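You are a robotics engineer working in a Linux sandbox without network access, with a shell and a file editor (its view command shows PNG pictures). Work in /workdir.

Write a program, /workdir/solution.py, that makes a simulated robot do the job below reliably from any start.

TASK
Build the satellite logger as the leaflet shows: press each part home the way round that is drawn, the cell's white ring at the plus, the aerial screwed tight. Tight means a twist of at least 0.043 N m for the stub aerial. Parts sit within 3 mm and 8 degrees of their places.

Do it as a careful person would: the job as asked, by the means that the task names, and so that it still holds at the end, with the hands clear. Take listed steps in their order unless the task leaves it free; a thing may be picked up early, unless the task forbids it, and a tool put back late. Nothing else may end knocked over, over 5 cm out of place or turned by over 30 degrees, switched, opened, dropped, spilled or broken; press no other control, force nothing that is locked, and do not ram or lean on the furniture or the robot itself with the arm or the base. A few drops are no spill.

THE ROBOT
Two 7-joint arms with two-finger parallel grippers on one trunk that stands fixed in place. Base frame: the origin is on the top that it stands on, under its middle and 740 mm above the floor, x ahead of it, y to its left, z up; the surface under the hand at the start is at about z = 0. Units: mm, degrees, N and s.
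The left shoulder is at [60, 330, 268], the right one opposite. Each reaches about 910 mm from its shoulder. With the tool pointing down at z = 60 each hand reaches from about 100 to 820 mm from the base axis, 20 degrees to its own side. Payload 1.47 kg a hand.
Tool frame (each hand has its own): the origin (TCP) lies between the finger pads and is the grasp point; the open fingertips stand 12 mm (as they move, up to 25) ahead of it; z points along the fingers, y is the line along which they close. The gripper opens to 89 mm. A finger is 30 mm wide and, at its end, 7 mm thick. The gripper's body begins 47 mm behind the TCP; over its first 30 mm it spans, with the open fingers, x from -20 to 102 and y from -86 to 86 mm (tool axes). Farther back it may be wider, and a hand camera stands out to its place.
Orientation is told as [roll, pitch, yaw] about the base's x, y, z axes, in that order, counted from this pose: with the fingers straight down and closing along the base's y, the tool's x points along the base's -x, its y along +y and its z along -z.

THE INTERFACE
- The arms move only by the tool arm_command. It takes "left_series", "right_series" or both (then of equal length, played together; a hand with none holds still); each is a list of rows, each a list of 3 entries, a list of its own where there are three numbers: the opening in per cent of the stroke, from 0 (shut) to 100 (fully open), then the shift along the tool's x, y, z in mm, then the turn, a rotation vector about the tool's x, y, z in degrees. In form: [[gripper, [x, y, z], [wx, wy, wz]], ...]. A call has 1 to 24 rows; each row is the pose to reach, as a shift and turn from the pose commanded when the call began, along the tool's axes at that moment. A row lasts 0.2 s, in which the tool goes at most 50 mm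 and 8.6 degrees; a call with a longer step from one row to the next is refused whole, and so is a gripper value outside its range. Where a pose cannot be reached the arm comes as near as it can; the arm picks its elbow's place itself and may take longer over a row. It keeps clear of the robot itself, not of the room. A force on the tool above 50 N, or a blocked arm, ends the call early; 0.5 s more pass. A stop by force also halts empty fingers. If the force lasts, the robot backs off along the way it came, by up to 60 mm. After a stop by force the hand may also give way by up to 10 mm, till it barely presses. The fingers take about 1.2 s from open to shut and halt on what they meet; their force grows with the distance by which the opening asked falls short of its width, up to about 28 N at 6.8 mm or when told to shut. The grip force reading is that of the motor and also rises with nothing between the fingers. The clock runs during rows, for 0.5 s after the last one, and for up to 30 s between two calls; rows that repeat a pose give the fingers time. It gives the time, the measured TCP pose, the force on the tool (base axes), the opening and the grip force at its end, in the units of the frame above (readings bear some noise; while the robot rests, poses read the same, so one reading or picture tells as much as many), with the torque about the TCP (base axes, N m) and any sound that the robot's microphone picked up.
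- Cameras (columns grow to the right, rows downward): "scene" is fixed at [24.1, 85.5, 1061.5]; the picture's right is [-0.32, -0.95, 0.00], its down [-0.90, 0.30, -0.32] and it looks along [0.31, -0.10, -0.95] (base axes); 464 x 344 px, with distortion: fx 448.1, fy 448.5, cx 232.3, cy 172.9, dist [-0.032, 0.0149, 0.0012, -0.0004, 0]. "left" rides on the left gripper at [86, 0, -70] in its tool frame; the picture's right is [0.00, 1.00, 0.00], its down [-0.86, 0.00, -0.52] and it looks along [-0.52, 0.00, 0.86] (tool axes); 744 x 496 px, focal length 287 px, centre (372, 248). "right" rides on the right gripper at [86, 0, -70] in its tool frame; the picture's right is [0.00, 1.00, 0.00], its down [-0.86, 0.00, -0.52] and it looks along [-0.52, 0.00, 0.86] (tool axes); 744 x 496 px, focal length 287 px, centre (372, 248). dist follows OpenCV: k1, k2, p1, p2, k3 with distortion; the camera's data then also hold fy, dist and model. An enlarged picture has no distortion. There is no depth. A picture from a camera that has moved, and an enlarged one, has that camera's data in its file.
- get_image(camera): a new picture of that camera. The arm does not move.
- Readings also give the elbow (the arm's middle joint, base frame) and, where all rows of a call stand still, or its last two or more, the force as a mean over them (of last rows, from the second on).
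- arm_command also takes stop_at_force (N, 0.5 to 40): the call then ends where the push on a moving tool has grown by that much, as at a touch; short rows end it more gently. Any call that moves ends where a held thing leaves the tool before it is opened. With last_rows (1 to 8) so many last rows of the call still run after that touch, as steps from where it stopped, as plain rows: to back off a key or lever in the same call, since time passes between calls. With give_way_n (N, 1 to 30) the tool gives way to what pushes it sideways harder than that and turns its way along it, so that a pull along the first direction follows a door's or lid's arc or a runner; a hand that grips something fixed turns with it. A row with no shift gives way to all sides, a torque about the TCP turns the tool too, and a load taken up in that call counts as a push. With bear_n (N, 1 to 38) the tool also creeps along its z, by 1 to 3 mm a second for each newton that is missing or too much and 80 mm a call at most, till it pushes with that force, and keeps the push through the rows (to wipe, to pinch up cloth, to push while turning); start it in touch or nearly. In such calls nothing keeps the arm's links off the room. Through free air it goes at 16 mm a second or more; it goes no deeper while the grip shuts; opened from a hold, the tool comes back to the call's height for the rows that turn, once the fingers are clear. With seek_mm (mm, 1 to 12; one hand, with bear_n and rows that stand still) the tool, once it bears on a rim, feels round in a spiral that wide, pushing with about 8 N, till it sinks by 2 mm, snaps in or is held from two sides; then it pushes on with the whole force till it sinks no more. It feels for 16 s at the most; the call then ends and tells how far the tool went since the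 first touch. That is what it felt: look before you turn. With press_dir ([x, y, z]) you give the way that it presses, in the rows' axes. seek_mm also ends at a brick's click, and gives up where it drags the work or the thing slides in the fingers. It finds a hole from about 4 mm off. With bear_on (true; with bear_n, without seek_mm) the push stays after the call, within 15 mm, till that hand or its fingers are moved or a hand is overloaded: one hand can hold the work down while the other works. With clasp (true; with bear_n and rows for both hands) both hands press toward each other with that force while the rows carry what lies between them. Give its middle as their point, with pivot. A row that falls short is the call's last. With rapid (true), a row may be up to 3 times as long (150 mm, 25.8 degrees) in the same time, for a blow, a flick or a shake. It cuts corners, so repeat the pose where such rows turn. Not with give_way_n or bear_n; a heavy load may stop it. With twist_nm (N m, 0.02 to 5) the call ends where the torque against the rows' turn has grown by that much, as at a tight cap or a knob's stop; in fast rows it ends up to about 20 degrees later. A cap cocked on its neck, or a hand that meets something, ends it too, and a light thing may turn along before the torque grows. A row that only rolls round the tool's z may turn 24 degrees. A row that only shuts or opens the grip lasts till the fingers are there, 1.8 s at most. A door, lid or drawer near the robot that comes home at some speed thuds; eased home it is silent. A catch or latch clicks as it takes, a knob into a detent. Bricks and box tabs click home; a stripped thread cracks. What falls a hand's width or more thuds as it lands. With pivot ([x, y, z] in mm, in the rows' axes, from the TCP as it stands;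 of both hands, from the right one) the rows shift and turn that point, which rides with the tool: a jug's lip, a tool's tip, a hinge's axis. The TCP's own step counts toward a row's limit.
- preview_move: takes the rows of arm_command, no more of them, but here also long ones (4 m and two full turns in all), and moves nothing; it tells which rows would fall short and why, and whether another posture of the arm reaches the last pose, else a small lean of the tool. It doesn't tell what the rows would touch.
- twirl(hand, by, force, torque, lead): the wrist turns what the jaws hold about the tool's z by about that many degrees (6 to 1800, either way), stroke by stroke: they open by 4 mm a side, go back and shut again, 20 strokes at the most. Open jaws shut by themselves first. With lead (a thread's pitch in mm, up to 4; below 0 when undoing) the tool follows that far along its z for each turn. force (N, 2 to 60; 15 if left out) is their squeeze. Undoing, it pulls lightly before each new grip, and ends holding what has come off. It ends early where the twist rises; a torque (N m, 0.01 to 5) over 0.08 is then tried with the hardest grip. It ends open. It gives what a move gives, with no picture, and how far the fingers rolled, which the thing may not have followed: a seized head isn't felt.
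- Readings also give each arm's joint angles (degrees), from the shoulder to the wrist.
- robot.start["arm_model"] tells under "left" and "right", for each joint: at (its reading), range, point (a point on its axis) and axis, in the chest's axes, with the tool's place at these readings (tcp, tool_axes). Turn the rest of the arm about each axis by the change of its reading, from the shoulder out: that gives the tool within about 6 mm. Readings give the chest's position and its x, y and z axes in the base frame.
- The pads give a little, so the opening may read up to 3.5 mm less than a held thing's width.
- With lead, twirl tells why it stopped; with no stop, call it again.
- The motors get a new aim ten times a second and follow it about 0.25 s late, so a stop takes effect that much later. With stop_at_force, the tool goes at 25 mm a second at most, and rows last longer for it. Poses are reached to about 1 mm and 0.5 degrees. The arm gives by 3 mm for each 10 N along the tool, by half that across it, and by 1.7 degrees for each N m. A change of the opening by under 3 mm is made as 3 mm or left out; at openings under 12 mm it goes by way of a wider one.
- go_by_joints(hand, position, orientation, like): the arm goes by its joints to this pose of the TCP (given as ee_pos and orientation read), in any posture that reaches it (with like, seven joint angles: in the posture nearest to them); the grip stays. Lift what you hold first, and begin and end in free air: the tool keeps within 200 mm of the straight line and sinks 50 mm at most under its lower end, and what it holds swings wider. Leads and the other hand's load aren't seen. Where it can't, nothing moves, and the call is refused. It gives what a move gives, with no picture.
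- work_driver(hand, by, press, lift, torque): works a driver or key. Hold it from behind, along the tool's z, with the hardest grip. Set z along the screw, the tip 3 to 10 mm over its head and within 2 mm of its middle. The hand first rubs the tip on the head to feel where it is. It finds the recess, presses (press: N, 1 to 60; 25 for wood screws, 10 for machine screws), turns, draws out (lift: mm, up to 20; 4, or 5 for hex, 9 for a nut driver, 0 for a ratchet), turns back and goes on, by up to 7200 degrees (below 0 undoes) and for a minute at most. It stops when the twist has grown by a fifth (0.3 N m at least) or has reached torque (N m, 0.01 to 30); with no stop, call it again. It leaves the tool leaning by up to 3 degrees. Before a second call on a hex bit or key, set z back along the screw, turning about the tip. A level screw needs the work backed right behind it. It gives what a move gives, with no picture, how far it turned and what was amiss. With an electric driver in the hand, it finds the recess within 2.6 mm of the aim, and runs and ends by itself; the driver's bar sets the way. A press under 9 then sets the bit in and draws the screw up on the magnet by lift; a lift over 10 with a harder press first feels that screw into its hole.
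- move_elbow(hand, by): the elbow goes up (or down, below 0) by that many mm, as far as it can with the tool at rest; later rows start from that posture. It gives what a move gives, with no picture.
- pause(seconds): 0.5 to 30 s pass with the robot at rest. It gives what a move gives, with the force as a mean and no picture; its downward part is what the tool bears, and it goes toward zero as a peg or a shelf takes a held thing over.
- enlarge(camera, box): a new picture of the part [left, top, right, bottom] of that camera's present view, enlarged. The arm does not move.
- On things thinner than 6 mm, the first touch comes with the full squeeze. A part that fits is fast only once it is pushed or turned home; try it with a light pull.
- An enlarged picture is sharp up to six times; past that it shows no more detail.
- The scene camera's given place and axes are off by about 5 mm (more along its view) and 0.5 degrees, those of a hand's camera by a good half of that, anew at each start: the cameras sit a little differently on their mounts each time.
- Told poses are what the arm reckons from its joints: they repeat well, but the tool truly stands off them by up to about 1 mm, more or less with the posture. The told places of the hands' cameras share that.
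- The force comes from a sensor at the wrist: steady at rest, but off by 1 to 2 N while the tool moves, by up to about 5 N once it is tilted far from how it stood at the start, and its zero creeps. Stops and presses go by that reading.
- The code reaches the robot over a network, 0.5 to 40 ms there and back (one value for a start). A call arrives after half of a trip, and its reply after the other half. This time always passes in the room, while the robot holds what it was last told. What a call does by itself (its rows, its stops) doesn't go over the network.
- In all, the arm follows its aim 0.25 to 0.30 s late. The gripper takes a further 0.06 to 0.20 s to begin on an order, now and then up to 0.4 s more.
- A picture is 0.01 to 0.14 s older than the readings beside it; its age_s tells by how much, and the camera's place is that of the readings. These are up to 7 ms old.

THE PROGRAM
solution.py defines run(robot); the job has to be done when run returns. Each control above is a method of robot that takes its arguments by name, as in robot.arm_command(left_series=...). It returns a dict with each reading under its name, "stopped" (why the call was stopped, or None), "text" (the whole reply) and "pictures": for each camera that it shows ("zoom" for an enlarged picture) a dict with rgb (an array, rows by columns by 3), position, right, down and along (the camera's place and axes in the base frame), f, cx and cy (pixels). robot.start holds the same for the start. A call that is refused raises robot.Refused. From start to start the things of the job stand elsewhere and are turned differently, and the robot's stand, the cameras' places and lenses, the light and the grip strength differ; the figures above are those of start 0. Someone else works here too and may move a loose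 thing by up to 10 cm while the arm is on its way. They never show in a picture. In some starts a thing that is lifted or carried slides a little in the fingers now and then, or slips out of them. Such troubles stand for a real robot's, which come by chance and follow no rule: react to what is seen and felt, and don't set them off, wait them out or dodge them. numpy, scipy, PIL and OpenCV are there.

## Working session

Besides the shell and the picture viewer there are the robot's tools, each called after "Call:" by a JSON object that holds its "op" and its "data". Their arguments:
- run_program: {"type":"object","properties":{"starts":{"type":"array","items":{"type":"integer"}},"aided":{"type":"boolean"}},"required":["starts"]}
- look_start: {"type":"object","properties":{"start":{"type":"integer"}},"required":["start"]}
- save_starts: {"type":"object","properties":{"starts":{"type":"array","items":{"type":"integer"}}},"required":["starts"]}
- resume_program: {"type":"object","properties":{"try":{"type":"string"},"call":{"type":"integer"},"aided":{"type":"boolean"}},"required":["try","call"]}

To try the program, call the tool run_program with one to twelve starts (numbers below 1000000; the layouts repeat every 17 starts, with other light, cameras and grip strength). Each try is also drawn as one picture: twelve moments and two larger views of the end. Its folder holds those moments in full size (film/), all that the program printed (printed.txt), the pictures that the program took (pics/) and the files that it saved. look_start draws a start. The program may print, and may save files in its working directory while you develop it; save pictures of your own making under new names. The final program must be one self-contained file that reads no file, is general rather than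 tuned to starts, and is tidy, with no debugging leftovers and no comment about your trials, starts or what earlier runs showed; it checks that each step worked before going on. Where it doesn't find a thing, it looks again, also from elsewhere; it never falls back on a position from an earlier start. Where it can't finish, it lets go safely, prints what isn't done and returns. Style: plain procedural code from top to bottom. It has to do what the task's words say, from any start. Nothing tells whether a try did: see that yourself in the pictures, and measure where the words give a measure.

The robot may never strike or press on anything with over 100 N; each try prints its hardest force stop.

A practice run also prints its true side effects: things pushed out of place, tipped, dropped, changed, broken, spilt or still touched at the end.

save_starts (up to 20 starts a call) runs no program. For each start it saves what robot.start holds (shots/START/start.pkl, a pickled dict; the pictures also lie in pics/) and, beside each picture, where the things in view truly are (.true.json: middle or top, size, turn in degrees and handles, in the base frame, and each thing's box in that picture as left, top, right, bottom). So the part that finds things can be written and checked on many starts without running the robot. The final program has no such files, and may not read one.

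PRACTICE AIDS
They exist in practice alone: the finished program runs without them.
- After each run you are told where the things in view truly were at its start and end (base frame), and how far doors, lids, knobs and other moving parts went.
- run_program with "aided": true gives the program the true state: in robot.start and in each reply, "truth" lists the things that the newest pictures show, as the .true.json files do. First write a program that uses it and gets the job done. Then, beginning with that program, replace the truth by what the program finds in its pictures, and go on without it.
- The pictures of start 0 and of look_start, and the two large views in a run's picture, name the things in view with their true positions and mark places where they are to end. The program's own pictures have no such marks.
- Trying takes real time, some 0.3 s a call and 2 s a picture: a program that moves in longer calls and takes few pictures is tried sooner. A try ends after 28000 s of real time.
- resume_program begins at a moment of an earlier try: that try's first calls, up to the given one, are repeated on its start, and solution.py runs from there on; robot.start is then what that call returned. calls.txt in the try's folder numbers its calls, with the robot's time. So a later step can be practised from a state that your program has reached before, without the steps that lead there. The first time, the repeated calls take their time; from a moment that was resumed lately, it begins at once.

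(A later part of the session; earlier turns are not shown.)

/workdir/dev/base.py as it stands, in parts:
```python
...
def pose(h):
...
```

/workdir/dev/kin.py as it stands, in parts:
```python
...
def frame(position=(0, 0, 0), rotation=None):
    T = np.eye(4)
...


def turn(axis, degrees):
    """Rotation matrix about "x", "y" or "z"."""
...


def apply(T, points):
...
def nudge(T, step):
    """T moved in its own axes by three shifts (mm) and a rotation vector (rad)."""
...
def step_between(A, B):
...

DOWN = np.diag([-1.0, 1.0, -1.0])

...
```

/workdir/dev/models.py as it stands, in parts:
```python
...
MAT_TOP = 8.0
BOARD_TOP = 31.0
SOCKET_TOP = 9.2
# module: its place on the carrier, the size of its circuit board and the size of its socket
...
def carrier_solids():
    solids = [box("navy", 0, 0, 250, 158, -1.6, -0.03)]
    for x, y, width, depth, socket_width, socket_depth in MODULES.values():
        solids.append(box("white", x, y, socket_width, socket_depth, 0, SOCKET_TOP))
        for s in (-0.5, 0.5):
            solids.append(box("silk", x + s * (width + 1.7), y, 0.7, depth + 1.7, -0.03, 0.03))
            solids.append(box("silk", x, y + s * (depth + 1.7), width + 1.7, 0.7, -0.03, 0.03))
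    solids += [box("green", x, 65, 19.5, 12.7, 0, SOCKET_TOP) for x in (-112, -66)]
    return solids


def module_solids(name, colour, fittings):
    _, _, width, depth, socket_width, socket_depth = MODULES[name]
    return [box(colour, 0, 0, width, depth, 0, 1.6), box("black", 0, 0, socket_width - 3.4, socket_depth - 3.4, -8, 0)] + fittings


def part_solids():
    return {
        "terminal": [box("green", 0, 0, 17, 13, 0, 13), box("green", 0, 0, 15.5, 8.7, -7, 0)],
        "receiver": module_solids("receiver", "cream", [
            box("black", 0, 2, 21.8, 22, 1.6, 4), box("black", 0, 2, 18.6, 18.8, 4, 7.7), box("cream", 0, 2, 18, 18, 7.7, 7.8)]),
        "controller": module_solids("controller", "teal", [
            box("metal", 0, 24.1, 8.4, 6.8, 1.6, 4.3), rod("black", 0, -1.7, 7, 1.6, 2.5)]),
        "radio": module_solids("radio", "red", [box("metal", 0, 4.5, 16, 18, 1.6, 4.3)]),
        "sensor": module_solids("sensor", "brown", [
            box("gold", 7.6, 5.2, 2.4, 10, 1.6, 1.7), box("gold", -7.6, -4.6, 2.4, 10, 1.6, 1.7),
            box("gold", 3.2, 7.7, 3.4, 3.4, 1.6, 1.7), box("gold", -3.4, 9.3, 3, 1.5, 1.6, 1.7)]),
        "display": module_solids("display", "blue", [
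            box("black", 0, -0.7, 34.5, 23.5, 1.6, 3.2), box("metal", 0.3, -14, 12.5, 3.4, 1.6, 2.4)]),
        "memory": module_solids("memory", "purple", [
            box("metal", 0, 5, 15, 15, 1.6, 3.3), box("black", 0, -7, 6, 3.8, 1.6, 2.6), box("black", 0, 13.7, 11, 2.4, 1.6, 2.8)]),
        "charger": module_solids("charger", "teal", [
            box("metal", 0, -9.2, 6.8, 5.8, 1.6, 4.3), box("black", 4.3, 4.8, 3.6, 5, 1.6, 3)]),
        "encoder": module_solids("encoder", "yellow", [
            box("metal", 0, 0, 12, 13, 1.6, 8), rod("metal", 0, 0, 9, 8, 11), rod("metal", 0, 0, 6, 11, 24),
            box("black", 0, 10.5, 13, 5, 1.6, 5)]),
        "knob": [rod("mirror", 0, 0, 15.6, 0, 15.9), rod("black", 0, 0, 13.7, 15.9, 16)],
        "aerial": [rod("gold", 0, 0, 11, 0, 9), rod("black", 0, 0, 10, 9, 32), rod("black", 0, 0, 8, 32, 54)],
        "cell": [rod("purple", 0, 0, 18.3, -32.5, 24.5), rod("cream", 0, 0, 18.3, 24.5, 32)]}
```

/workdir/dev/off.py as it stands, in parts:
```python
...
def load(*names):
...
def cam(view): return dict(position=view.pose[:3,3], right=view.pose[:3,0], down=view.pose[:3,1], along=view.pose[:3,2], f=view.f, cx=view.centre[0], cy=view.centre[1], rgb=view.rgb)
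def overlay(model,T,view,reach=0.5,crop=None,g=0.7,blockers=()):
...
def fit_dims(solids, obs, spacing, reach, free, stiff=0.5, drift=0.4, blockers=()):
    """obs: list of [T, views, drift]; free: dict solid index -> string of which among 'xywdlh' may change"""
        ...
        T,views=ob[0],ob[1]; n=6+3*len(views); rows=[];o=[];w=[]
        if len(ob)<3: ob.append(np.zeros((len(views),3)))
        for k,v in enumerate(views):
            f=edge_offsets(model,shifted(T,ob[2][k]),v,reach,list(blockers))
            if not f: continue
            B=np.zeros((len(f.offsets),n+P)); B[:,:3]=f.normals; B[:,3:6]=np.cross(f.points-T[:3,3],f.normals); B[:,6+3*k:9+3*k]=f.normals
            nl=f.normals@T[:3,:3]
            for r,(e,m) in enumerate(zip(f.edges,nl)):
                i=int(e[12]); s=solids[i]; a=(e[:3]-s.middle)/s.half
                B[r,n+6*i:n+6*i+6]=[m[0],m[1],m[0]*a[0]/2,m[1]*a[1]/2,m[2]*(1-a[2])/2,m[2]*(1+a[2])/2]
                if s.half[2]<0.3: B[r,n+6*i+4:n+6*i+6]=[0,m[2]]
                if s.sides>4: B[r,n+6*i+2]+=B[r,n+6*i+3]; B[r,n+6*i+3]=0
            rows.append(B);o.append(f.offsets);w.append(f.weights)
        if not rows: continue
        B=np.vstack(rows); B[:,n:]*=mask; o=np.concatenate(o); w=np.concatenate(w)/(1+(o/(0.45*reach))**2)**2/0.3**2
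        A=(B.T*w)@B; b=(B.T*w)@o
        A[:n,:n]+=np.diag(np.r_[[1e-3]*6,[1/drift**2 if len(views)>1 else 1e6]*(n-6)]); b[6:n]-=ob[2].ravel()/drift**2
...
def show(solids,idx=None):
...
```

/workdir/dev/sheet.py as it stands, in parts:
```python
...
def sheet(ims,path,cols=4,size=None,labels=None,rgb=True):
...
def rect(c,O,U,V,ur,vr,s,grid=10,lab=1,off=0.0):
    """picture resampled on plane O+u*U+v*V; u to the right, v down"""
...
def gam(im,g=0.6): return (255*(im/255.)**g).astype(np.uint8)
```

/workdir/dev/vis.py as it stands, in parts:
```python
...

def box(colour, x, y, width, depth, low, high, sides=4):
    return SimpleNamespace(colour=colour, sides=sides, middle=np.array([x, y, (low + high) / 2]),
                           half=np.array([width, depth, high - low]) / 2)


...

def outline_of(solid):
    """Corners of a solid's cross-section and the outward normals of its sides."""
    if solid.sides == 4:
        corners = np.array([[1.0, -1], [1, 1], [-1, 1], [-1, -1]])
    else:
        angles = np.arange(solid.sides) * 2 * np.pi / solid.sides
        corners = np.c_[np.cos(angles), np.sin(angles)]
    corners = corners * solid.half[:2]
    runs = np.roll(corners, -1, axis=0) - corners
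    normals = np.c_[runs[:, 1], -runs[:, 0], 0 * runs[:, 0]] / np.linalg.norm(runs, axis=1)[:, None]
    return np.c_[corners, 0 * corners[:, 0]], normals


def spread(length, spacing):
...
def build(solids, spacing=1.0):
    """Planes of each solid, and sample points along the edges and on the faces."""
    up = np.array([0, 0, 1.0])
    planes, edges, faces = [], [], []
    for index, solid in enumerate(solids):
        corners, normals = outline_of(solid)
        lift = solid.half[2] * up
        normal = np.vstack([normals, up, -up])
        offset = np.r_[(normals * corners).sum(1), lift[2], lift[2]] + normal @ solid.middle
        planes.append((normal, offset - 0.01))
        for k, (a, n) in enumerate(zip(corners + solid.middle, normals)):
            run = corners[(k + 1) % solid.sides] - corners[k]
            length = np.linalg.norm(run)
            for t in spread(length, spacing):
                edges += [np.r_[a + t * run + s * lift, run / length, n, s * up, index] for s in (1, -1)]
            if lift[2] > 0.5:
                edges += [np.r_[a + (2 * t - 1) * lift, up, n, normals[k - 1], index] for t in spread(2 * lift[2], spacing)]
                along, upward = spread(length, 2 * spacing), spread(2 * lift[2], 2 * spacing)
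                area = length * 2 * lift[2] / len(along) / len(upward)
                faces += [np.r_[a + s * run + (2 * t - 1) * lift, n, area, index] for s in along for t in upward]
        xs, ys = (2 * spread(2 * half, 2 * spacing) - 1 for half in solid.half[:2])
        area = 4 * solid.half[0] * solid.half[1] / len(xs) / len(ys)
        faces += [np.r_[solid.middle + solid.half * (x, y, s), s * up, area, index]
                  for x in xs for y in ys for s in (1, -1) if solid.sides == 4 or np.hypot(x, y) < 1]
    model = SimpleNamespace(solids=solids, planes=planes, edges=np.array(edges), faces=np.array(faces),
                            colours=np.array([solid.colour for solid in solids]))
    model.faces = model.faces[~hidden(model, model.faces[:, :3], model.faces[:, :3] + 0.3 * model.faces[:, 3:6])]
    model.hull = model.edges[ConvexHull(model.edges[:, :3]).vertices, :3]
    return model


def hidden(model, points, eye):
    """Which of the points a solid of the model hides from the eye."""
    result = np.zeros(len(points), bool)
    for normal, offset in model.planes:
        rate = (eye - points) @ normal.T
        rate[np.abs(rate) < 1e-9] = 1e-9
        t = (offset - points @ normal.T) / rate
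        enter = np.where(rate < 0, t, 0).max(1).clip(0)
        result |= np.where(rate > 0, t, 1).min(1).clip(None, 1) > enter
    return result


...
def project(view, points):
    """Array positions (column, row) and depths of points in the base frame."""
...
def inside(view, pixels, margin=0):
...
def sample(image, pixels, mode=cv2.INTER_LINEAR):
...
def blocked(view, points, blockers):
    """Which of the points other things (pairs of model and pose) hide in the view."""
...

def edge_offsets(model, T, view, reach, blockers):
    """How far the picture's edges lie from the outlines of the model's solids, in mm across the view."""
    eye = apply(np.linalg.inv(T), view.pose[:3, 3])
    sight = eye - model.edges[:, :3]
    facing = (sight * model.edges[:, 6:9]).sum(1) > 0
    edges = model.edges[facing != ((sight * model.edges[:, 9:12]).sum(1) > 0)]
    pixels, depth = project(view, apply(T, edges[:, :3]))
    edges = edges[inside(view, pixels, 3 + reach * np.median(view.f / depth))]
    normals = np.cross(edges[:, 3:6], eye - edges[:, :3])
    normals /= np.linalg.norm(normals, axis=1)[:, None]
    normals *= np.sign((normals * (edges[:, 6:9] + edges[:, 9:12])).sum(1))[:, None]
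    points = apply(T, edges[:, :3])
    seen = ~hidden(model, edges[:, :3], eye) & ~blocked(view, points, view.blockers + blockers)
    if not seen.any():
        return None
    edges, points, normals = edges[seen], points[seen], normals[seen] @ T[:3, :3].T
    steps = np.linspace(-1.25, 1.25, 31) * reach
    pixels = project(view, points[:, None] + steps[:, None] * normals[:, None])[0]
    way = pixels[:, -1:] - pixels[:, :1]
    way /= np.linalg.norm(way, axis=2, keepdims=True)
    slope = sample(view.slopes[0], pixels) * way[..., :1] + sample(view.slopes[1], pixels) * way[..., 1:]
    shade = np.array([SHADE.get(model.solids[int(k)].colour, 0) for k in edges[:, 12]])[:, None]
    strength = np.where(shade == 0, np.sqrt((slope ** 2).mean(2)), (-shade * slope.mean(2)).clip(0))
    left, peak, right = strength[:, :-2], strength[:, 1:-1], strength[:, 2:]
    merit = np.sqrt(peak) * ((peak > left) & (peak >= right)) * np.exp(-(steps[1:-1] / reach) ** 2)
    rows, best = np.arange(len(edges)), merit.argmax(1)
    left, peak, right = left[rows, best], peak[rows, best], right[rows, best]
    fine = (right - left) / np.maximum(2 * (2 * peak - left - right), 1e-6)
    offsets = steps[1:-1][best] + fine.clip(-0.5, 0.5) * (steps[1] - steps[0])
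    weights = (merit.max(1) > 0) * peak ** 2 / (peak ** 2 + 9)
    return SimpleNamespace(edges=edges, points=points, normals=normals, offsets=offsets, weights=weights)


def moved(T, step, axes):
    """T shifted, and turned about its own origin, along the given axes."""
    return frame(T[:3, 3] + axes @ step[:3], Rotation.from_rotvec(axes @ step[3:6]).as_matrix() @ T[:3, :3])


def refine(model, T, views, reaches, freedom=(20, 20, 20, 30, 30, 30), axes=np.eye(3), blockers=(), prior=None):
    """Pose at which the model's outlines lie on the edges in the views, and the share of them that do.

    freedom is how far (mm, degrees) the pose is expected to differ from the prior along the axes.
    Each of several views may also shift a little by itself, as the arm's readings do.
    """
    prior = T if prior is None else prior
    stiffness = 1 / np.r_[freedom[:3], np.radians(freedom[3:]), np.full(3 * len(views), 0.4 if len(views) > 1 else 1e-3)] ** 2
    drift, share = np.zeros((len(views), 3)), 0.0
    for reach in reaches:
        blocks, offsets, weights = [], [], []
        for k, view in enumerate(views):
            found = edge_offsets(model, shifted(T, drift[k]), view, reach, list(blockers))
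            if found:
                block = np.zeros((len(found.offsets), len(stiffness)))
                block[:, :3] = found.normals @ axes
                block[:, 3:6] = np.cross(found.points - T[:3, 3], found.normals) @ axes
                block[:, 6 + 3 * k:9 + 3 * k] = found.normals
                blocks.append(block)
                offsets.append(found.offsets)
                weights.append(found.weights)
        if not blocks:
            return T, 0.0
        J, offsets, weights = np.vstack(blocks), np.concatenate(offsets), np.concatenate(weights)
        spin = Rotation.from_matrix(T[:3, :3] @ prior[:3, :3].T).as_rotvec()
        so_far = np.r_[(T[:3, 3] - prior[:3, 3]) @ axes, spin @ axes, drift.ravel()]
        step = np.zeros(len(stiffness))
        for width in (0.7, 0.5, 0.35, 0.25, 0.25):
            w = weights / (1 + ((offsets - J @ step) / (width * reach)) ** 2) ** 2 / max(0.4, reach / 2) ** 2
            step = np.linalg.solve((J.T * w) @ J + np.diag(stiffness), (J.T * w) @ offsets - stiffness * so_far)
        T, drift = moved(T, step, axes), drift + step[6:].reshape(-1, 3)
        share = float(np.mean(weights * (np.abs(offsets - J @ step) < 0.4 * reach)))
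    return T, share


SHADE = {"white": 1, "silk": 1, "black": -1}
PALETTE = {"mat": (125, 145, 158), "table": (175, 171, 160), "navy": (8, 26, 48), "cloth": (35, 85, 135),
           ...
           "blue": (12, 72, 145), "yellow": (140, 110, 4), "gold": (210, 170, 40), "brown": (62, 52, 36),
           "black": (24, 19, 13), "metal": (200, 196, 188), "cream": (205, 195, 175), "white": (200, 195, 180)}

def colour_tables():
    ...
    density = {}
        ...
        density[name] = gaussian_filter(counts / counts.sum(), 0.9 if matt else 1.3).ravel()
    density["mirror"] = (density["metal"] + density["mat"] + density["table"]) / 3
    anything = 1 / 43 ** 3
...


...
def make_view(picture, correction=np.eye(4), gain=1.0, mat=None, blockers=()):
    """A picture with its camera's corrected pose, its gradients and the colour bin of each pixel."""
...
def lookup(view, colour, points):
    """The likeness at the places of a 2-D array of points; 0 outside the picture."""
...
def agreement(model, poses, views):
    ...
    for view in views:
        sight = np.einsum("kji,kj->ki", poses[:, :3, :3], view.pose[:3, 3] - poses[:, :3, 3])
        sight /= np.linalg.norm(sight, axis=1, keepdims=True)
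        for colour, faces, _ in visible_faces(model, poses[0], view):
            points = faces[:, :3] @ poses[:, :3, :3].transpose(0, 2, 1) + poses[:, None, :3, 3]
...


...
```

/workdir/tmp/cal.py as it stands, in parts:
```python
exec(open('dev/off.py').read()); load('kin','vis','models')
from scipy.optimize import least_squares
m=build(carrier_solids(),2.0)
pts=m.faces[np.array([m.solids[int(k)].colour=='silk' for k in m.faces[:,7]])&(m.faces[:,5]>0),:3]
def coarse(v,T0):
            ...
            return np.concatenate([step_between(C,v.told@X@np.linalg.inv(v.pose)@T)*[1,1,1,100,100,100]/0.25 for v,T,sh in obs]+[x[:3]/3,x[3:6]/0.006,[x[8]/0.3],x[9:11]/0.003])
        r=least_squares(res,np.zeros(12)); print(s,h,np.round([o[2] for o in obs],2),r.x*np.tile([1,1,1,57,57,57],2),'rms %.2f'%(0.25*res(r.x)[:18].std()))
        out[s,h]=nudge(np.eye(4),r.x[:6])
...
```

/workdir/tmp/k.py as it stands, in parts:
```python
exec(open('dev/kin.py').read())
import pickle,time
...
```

View /workdir/tmp/a.png

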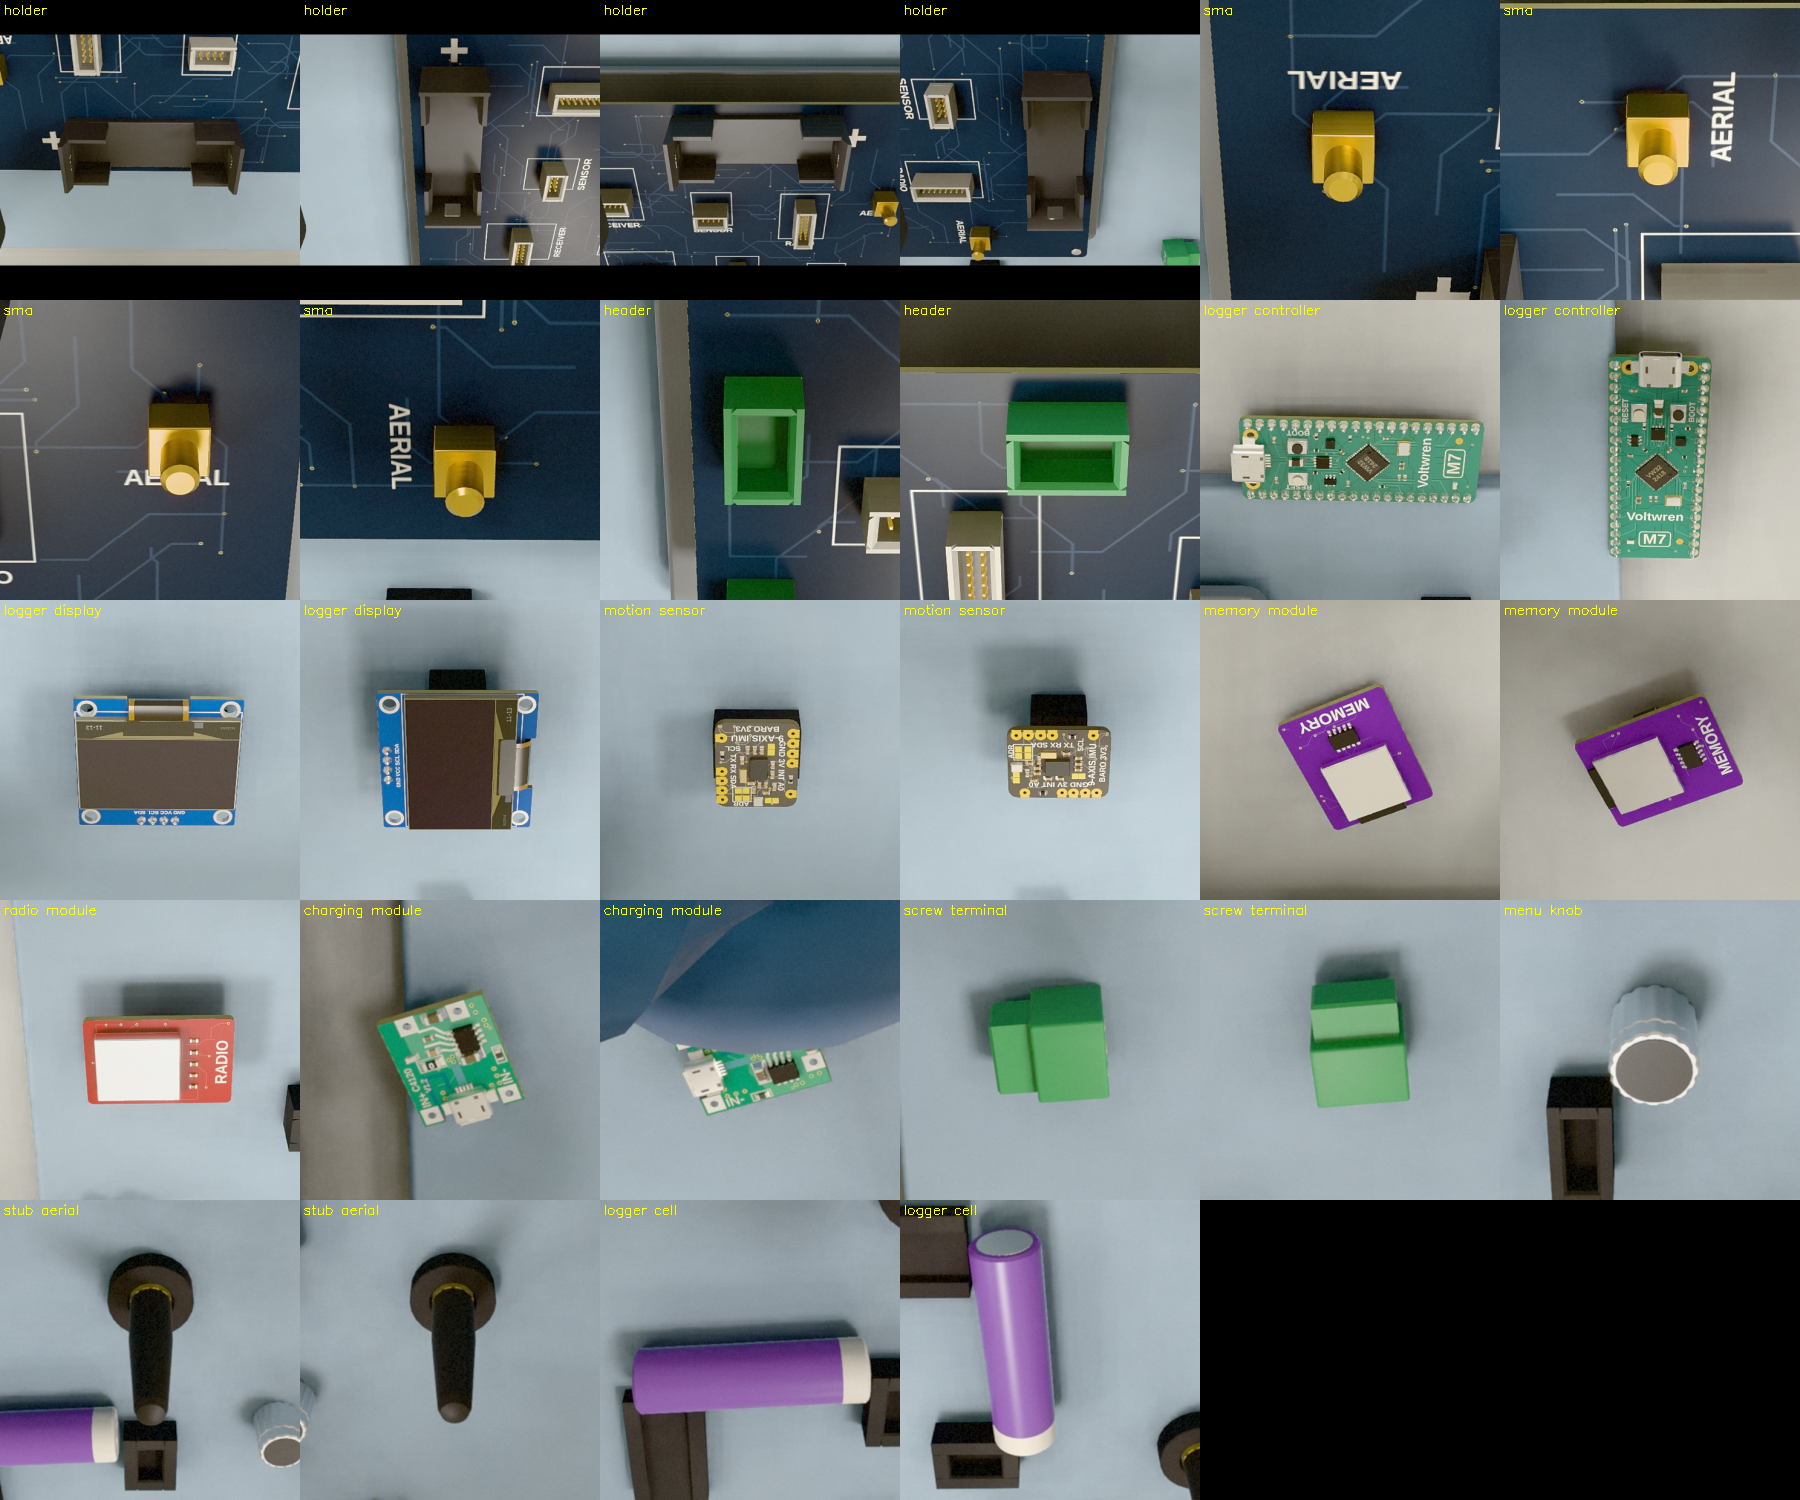

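```bash
cd /workdir && python3 - <<'EOF'
s=open('dev/vis.py').read()
a=s.index('def box('); b=s.index('def outline_of')
s=s[:a]+'''def box(colour, x, y, width, depth, low, high, rim=None, sides=4):
    """An upright box; rim is the colour of its sides where that differs."""
    return SimpleNamespace(colour=colour, rim=rim or colour, sides=sides, middle=np.array([x, y, (low + high) / 2]),
                           half=np.array([width, depth, high - low]) / 2)


def rod(colour, x, y, diameter, low, high, rim=None):
    return box(colour, x, y, diameter, diameter, low, high, rim, sides=24)


'''+s[b:]
s=s.replace("n, s * up, index] for s in (1, -1)]","n, s * up, 2 * index + 1, 2 * index] for s in (1, -1)]")
s=s.replace("up, n, normals[k - 1], index] for t in spread(2 * lift[2], spacing)]","up, n, normals[k - 1], [2 * index + 1] * 2]\n                          for t in spread(2 * lift[2], spacing)]")
s=s.replace("n, area, index] for s in along","n, area, 2 * index + 1] for s in along").replace("s * up, area, index]","s * up, area, 2 * index]")
s=s.replace("colours=np.array([solid.colour for solid in solids]))","colours=np.array([(solid.colour, solid.rim) for solid in solids]).ravel())")
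s=s.replace('''"""Planes of each solid, and sample points along the edges and on the faces."""''','''"""A model: the planes of each solid, and sample points along the edges and on the faces.

    An edge row holds the point, the direction, the normals of both faces and their colour numbers.
    A face row holds the point, the normal, the area and the colour number.
    """''')
a=s.index('def edge_offsets'); b=s.index('def moved')
s=s[:a]+'''def edge_offsets(model, T, view, reach, blockers):
    """How far the picture's edges lie from the outlines of the model's colours, in mm across the view."""
    eye = apply(np.linalg.inv(T), view.pose[:3, 3])
    edges = model.edges
    first, second = (((eye - edges[:, :3]) * edges[:, k:k + 3]).sum(1) > 0 for k in (6, 9))
    colours = model.colours[edges[:, 12:14].astype(int)]
    pixels, depth = project(view, apply(T, edges[:, :3]))
    keep = (first != second) | (first & (colours[:, 0] != colours[:, 1]))
    keep &= inside(view, pixels, 3 + reach * view.f / np.median(depth))
    keep[keep] = ~hidden(model, edges[keep, :3], eye) & ~blocked(view, apply(T, edges[keep, :3]), view.blockers + blockers)
    if not keep.any():
        return None
    edges, second, colours = edges[keep], second[keep], np.where(second, colours[:, 1], colours[:, 0])[keep]
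    normals = np.cross(edges[:, 3:6], eye - edges[:, :3])
    outward = (normals * np.where(second[:, None], edges[:, 6:9], edges[:, 9:12])).sum(1)
    normals = (normals * (np.sign(outward) / np.linalg.norm(normals, axis=1))[:, None]) @ T[:3, :3].T
    points, steps = apply(T, edges[:, :3]), np.linspace(-1.25, 1.25, 31) * reach
    lines = points[:, None] + steps[:, None] * normals[:, None]
    pixels = project(view, lines)[0]
    way = pixels[:, -1:] - pixels[:, :1]
    way /= np.linalg.norm(way, axis=2, keepdims=True) + 1e-9
    slope = sample(view.slopes[0], pixels) * way[..., :1] + sample(view.slopes[1], pixels) * way[..., 1:]
    strength, fitting = np.sqrt((slope ** 2).mean(2)), np.ones(lines.shape[:2])
    for colour in set(colours):
        rows, aside = colours == colour, 0.6 * normals[colours == colour, None]
        if colour in SHADE:
            strength[rows] = (-SHADE[colour] * slope[rows].mean(2)).clip(0)
        else:
            fitting[rows] += (lookup(view, colour, lines[rows] - aside) - lookup(view, colour, lines[rows] + aside)).clip(-0.7)
    left, peak, right = strength[:, :-2], strength[:, 1:-1], strength[:, 2:]
    merit = np.sqrt(peak) * ((peak > left) & (peak >= right)) * (fitting * np.exp(-(steps / reach) ** 2))[:, 1:-1]
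    rows, best = np.arange(len(edges)), merit.argmax(1)
    left, peak, right = left[rows, best], peak[rows, best], right[rows, best]
    fine = (right - left) / np.maximum(2 * (2 * peak - left - right), 1e-6)
    offsets = steps[1:-1][best] + fine.clip(-0.5, 0.5) * (steps[1] - steps[0])
    weights = (merit.max(1) > 0) * peak ** 2 / (peak ** 2 + 9)
    return SimpleNamespace(edges=edges, points=points, normals=normals, offsets=offsets, weights=weights)


'''+s[b:]
s=s.replace('''    Each of several views may also shift a little by itself, as the arm's readings do.
    """''','''    All outlines may also swell or shrink a little together, and each of several views may shift
    a little by itself, as the arm's readings do.
    """''')
s=s.replace("np.radians(freedom[3:]), np.full(3 * len(views), 0.4 if len(views) > 1 else 1e-3)] ** 2","np.radians(freedom[3:]), 0.06, [0.3 if len(views) > 1 else 1e-3] * 3 * len(views)] ** 2")
s=s.replace("block[:, 6 + 3 * k:9 + 3 * k] = found.normals","block[:, 6] = 1\n                block[:, 7 + 3 * k:10 + 3 * k] = found.normals")
s=s.replace("spin @ axes, drift.ravel()]","spin @ axes, 0, drift.ravel()]").replace("drift + step[6:].reshape(-1, 3)","drift + step[7:].reshape(-1, 3)")
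s=s.replace('SHADE = {"white": 1, "silk": 1, "black": -1}','SHADE = {"white": 1, "silk": 1, "black": -1}')
s=s.replace('''"black": (24, 19, 13),''','''"black": (24, 19, 13), "olive": (85, 75, 30),''')
s=s.replace('''    density["mirror"] =''','''    for name in ("teal", "brown", "blue"):
        density[name] = 0.65 * density[name] + 0.25 * density["metal"] + 0.05 * (density["gold"] + density["black"])
    density["olive"] = 0.8 * density["olive"] + 0.1 * (density["table"] + density["black"])
    density["mirror"] =''')
open('dev/vis.py','w').write(s)
s=open('dev/off.py').read()
s=s.replace("i=int(e[12]);","i=int(e[12])//2;")
open('dev/off.py','w').write(s)
s=open('dev/models.py').read()
s=s.replace("BOARD_TOP = 31.0","BOARD_TOP = 31.5").replace("SOCKET_TOP = 9.2","SOCKET_TOP = 9.1")
s=s.replace('[box(colour, 0, 0, width, depth, 0, 1.6),','[box(colour, 0, 0, width, depth, 0, 1.6, "olive"),')
open('dev/models.py','w').write(s)
s=open('tmp/cal.py').read()
s=s.replace(",31]",",31.5]").replace("m.solids[int(k)].colour=='silk'","m.colours[int(k)]=='silk'")
s=s.replace("        r=least_squares(res,np.zeros(12));","""        r=least_squares(res,np.zeros(12),loss='cauchy',f_scale=2)
        obs=[(v,*refine(m,v.pose@np.linalg.inv(v.told@nudge(np.eye(4),r.x[:6]))@nudge(T0,r.x[6:]),[v],(1.5,1,1,0.6),freedom=(5,5,5,2,2,2))) for v,T,sh in obs]
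        r=least_squares(res,np.zeros(12));""")
open('tmp/cal.py','w').write(s)
EOF
python3 tmp/cal.py | cut -c1-150 | awk '{print $1,$2,$NF}' | tr '\n' ';'
cat > tmp/r1.py <<'EOF'
exec(open('dev/off.py').read()); load('kin','vis','models','data')
res=pickle.load(open('tmp/p5_0.pkl','rb'))+pickle.load(open('tmp/p5_1.pkl','rb'))
ims=[];lab=[]
for s,n,t,T in res:
    if n!='terminal': continue
    ps=[ps for tt,ps in DATA[s]['close'] if tt['centre']==t['centre']][0]; v=mv(s,ps[0])
    if abs(T[2,1])>0.8:
        sg=np.sign(T[2,1]); ims.append(gam(rect(cam(v),apply(T,[0,6.5*sg,0]),-sg*T[:3,0],-T[:3,2],(-11,11),(-16,10),10,grid=0),0.7)); lab.append(s)
things,out=pickle.load(open('runs/012_start0/round.pkl','rb')); out=dict(out)
im2=[]
for p in out['stub aerial']:
    v=make_view(p,HE[0,'right']); d=v.pose[:3,0]
    im2.append(gam(rect(cam(v),[323,-383,8],d,[0,0,-1],(-15,15),(-65,13),10,grid=5),0.5))
sheet(ims,'tmp/a.png',5,labels=lab); sheet(im2,'tmp/b.png',3)
a=cv2.imread('tmp/a.png'); b=cv2.imread('tmp/b.png'); cv2.imwrite('tmp/a.png',np.hstack([cv2.copyMakeBorder(a,0,780-a.shape[0],0,0,0),b]))
EOF
python3 tmp/r1.py
```

```text
0 left 0.10;0 right 0.15;1 left 0.13;1 right 0.09;2 left 0.16;2 right 0.13;4 left 0.18;4 right 0.15;7 left 0.10;7 right 0.19;10 left 0.11;10 right 0.12;14 left 0.11;14 right 0.11;16 left 0.12;16 right 0.11;
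```

View /workdir/tmp/a.png

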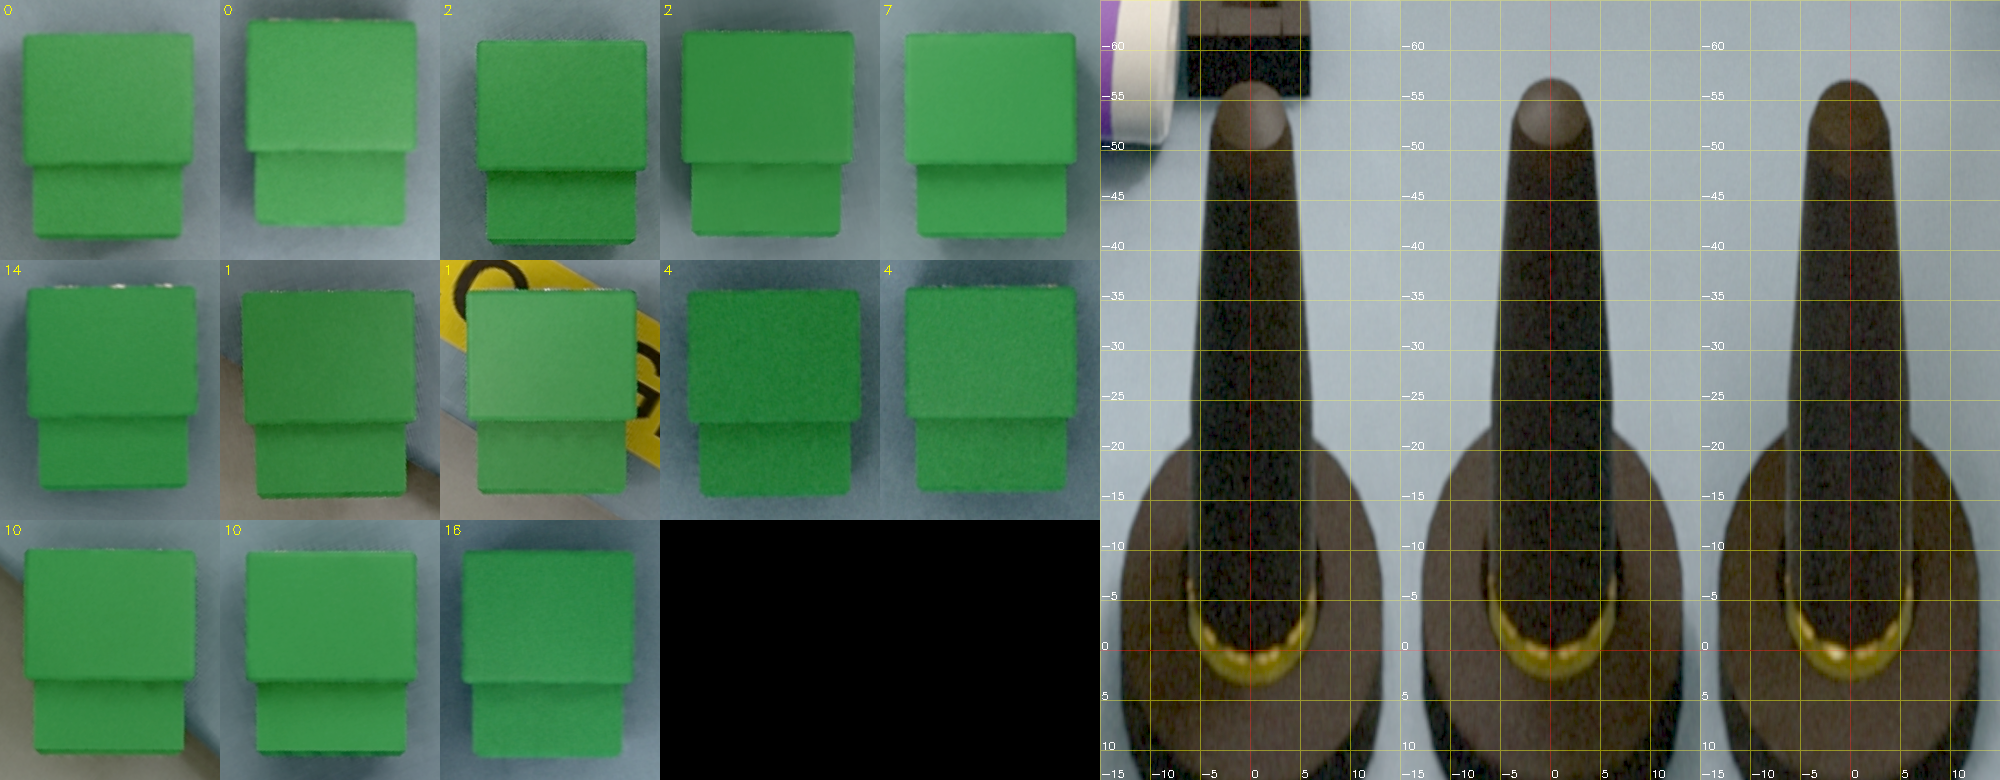

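```bash
cd /workdir && python3 - <<'EOF'
s=open('dev/vis.py').read()
a=s.index('def box('); b=s.index('def hidden')
s=s[:a]+'''def box(colour, x, y, width, depth, low, high, rim=None, sides=4, taper=1.0):
    """An upright box; rim is the colour of its sides where that differs."""
    return SimpleNamespace(colour=colour, rim=rim or colour, sides=sides, taper=taper,
                           middle=np.array([x, y, (low + high) / 2]), half=np.array([width, depth, high - low]) / 2)


def rod(colour, x, y, diameter, low, high, rim=None, taper=1.0):
    return box(colour, x, y, diameter, diameter, low, high, rim, 24, taper)


def corners_of(solid):
    """The lower and the upper corners of a solid."""
    angles = np.arange(solid.sides) * 2 * np.pi / solid.sides
    ring = np.array([[1, -1], [1, 1], [-1, 1], [-1, -1]]) if solid.sides == 4 else np.c_[np.cos(angles), np.sin(angles)]
    return [solid.middle + solid.half * np.c_[ring * scale, np.full(solid.sides, z)] for scale, z in ((1, -1), (solid.taper, 1))]


def unit(vectors):
    return vectors / (np.linalg.norm(vectors, axis=-1, keepdims=True) + 1e-12)


def spread(length, spacing):
    count = max(1, int(round(length / spacing)))
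    return (np.arange(count) + 0.5) / count


def build(solids, spacing):
    """A model: the planes of each solid, and sample points along the edges and on the faces.

    An edge row holds the point, the direction, the normals of both faces and their colour numbers.
    A face row holds the point, the normal, the area and the colour number.
    """
    planes, edges, faces = [], [], []
    for index, solid in enumerate(solids):
        cap, rim, height = 2 * index, 2 * index + 1, 2 * solid.half[2]
        lower, upper = corners_of(solid)
        normals = unit(np.cross(np.roll(lower, -1, axis=0) - lower, upper - lower))
        planes.append((np.vstack([normals, UP, -UP]), np.r_[(normals * lower).sum(1), upper[0, 2], -lower[0, 2]] - 0.01))
        for k, normal in enumerate(normals):
            following = (k + 1) % solid.sides
            for ring, out in ((upper, UP), (lower, -UP)):
                run = ring[following] - ring[k]
                edges += [np.r_[ring[k] + t * run, unit(run), normal, out, rim, cap] for t in spread(np.linalg.norm(run), spacing)]
            if height > 1:
                rise, length = upper[k] - lower[k], np.linalg.norm(run)
                edges += [np.r_[lower[k] + t * rise, unit(rise), normal, normals[k - 1], rim, rim] for t in spread(height, spacing)]
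                spots = [lower[k] + t * rise + s * run * (1 + t * (solid.taper - 1))
                         for s in spread(length, 2 * spacing) for t in spread(height, 2 * spacing)]
                faces += [np.r_[spot, normal, length * height / len(spots), rim] for spot in spots]
        xs, ys = (2 * spread(2 * half, 2 * spacing) - 1 for half in solid.half[:2])
        for scale, z in ((1, -1), (solid.taper, 1)):
            area = 4 * solid.half[0] * solid.half[1] * scale ** 2 / len(xs) / len(ys)
            faces += [np.r_[solid.middle + solid.half * (x * scale, y * scale, z), z * UP, area, cap]
                      for x in xs for y in ys if solid.sides == 4 or np.hypot(x, y) < 1]
    corners = np.vstack([ring for solid in solids for ring in corners_of(solid)])
    model = SimpleNamespace(solids=solids, planes=planes, edges=np.array(edges), faces=np.array(faces),
                            colours=np.array([(solid.colour, solid.rim) for solid in solids]).ravel(),
                            hull=corners[ConvexHull(corners).vertices])
    model.faces = model.faces[~hidden(model, model.faces[:, :3], model.faces[:, :3] + 0.3 * model.faces[:, 3:6])]
    return model


'''+s[b:]
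s=s.replace('''    way = pixels[:, -1:] - pixels[:, :1]
    way /= np.linalg.norm(way, axis=2, keepdims=True) + 1e-9
''','''    way = unit(pixels[:, -1:] - pixels[:, :1])
''')
s=s.replace('''    normals = np.cross(edges[:, 3:6], eye - edges[:, :3])
''','''    normals = unit(np.cross(edges[:, 3:6], eye - edges[:, :3]))
''').replace("(np.sign(outward) / np.linalg.norm(normals, axis=1))[:, None]","np.sign(outward)[:, None]")
s=s.replace('''    sight = np.einsum("kji,kj->ki", poses[:, :3, :3], view.pose[:3, 3] - poses[:, :3, 3])
        sight /= np.linalg.norm(sight, axis=1, keepdims=True)
''','''    sight = unit(np.einsum("kji,kj->ki", poses[:, :3, :3], view.pose[:3, 3] - poses[:, :3, 3]))
''')
open('dev/vis.py','w').write(s)
k=open('dev/kin.py').read()
k=k.replace("DOWN = np.diag","UP = np.array([0.0, 0.0, 1.0])\nDOWN = np.diag")
open('dev/kin.py','w').write(k)
s=open('dev/models.py').read()
s=s.replace('''    return solids
''','''    solids += [box("gold", 102, 20, 10, 10, 0, 7), rod("gold", 102, 20, 6.4, 7, 15), box("black", 42, 58, 72, 25, 0, 2)]
    for s in (-1, 1):
        solids.append(box("black", 42 + 34.7 * s, 58, 2.6, 25, 0, 20))
        solids += [box("black", 42 + 25.5 * s, 58 + y, 16, 3, 0, 15) for y in (-11, 11)]
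    return solids
''',1)
s=s.replace('''[rod("gold", 0, 0, 11, 0, 9), rod("black", 0, 0, 10, 9, 32), rod("black", 0, 0, 8, 32, 54)]''','''[rod("gold", 0, 0, 12, 0, 7), rod("black", 0, 0, 12, 7, 23), rod("black", 0, 0, 12, 23, 53, taper=0.65)]''')
s=s.replace('box("green", 0, 0, 15.5, 8.7, -7, 0)','box("green", 0, 0, 15.2, 8.6, -7.3, 0)')
open('dev/models.py','w').write(s)
EOF
cat > tmp/r2.py <<'EOF'
exec(open('dev/off.py').read()); load('kin','vis','models','data')
things,out=pickle.load(open('runs/012_start0/round.pkl','rb'))
S=carrier_solids(); m=build(S[:43],2.0); obs=[]
C=frame([309,-67,31.5],turn('z',-90))
for n,ps in out[:3]:
    for p in ps:
        v=mv(0,p); T,sh=refine(m,C,[v],(1.5,1.5,1,0.6,0.6),freedom=(1,1,1,.2,.2,.2)); obs.append([T,[v]]); print(n,step_between(C,T)*[1,1,1,57,57,57],round(sh,2))
# hold the carrier pose: fit by residuals only
free={43:'xywdh',44:'xywh',45:'xywdh',46:'xywdh',47:'xywdh',48:'xywdh',49:'xywdh',50:'xywdh',51:'xywdh'}
T0=[o[0] for o in obs]
for r in (2,2,1.5,1.5,1,1,1,0.6,0.6,0.6,0.6):
    fit_dims(S,obs[:4],0.8,r,free,stiff=0.3)
show(S,free)
m=build(S,0.8)
sheet([overlay(m,obs[k][0],obs[k][1][0],g=0.5) for k in (0,2,5,6)],'tmp/a.png',2)
EOF
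time python3 tmp/r2.py
```

```text
holder [ 1.82 -0.2  -0.05 -0.01  0.04 -0.14] 0.69
holder [ 1.42 -0.19 -0.25 -0.12  0.06 -0.15] 0.75
holder [ 1.39 -0.14  0.17 -0.08 -0.07 -0.17] 0.74
holder [ 1.5  -0.45  0.34 -0.07  0.05 -0.15] 0.78
sma [-0.57 -0.23 -0.03 -0.    0.   -0.01] 0.21
sma [ 1.22 -0.16 -0.63 -0.02  0.04 -0.03] 0.77
sma [ 1.55  0.06  0.25 -0.01 -0.02 -0.08] 0.96
sma [ 1.61 -0.31  0.35  0.02  0.03 -0.05] 0.96
header [ 1.39 -0.12 -0.44 -0.03  0.01 -0.08] 0.76
header [ 1.24  0.06  0.22 -0.03 -0.05 -0.12] 0.79
43 gold box [104.04  20.92   9.78   9.81   0.     7.01]
44 gold rod [102.93  20.51   7.56   7.56   7.    13.99]
45 black box [42.1  58.62 72.96 23.95  0.    4.61]
46 black box [ 7.09 58.27  3.46 23.42  0.   17.38]
47 black box [16.11 47.54 15.81  1.96  0.   12.75]
48 black box [16.17 69.18 15.78  0.81  0.   17.49]
49 black box [76.65 58.05  3.89 24.01  0.   17.44]
50 black box [68.42 47.53 15.68  4.02  0.   15.5 ]
51 black box [67.84 69.15 15.81  0.91  0.   17.46]
real	0m12.045s
user	0m17.883s
sys	0m0.411s
```

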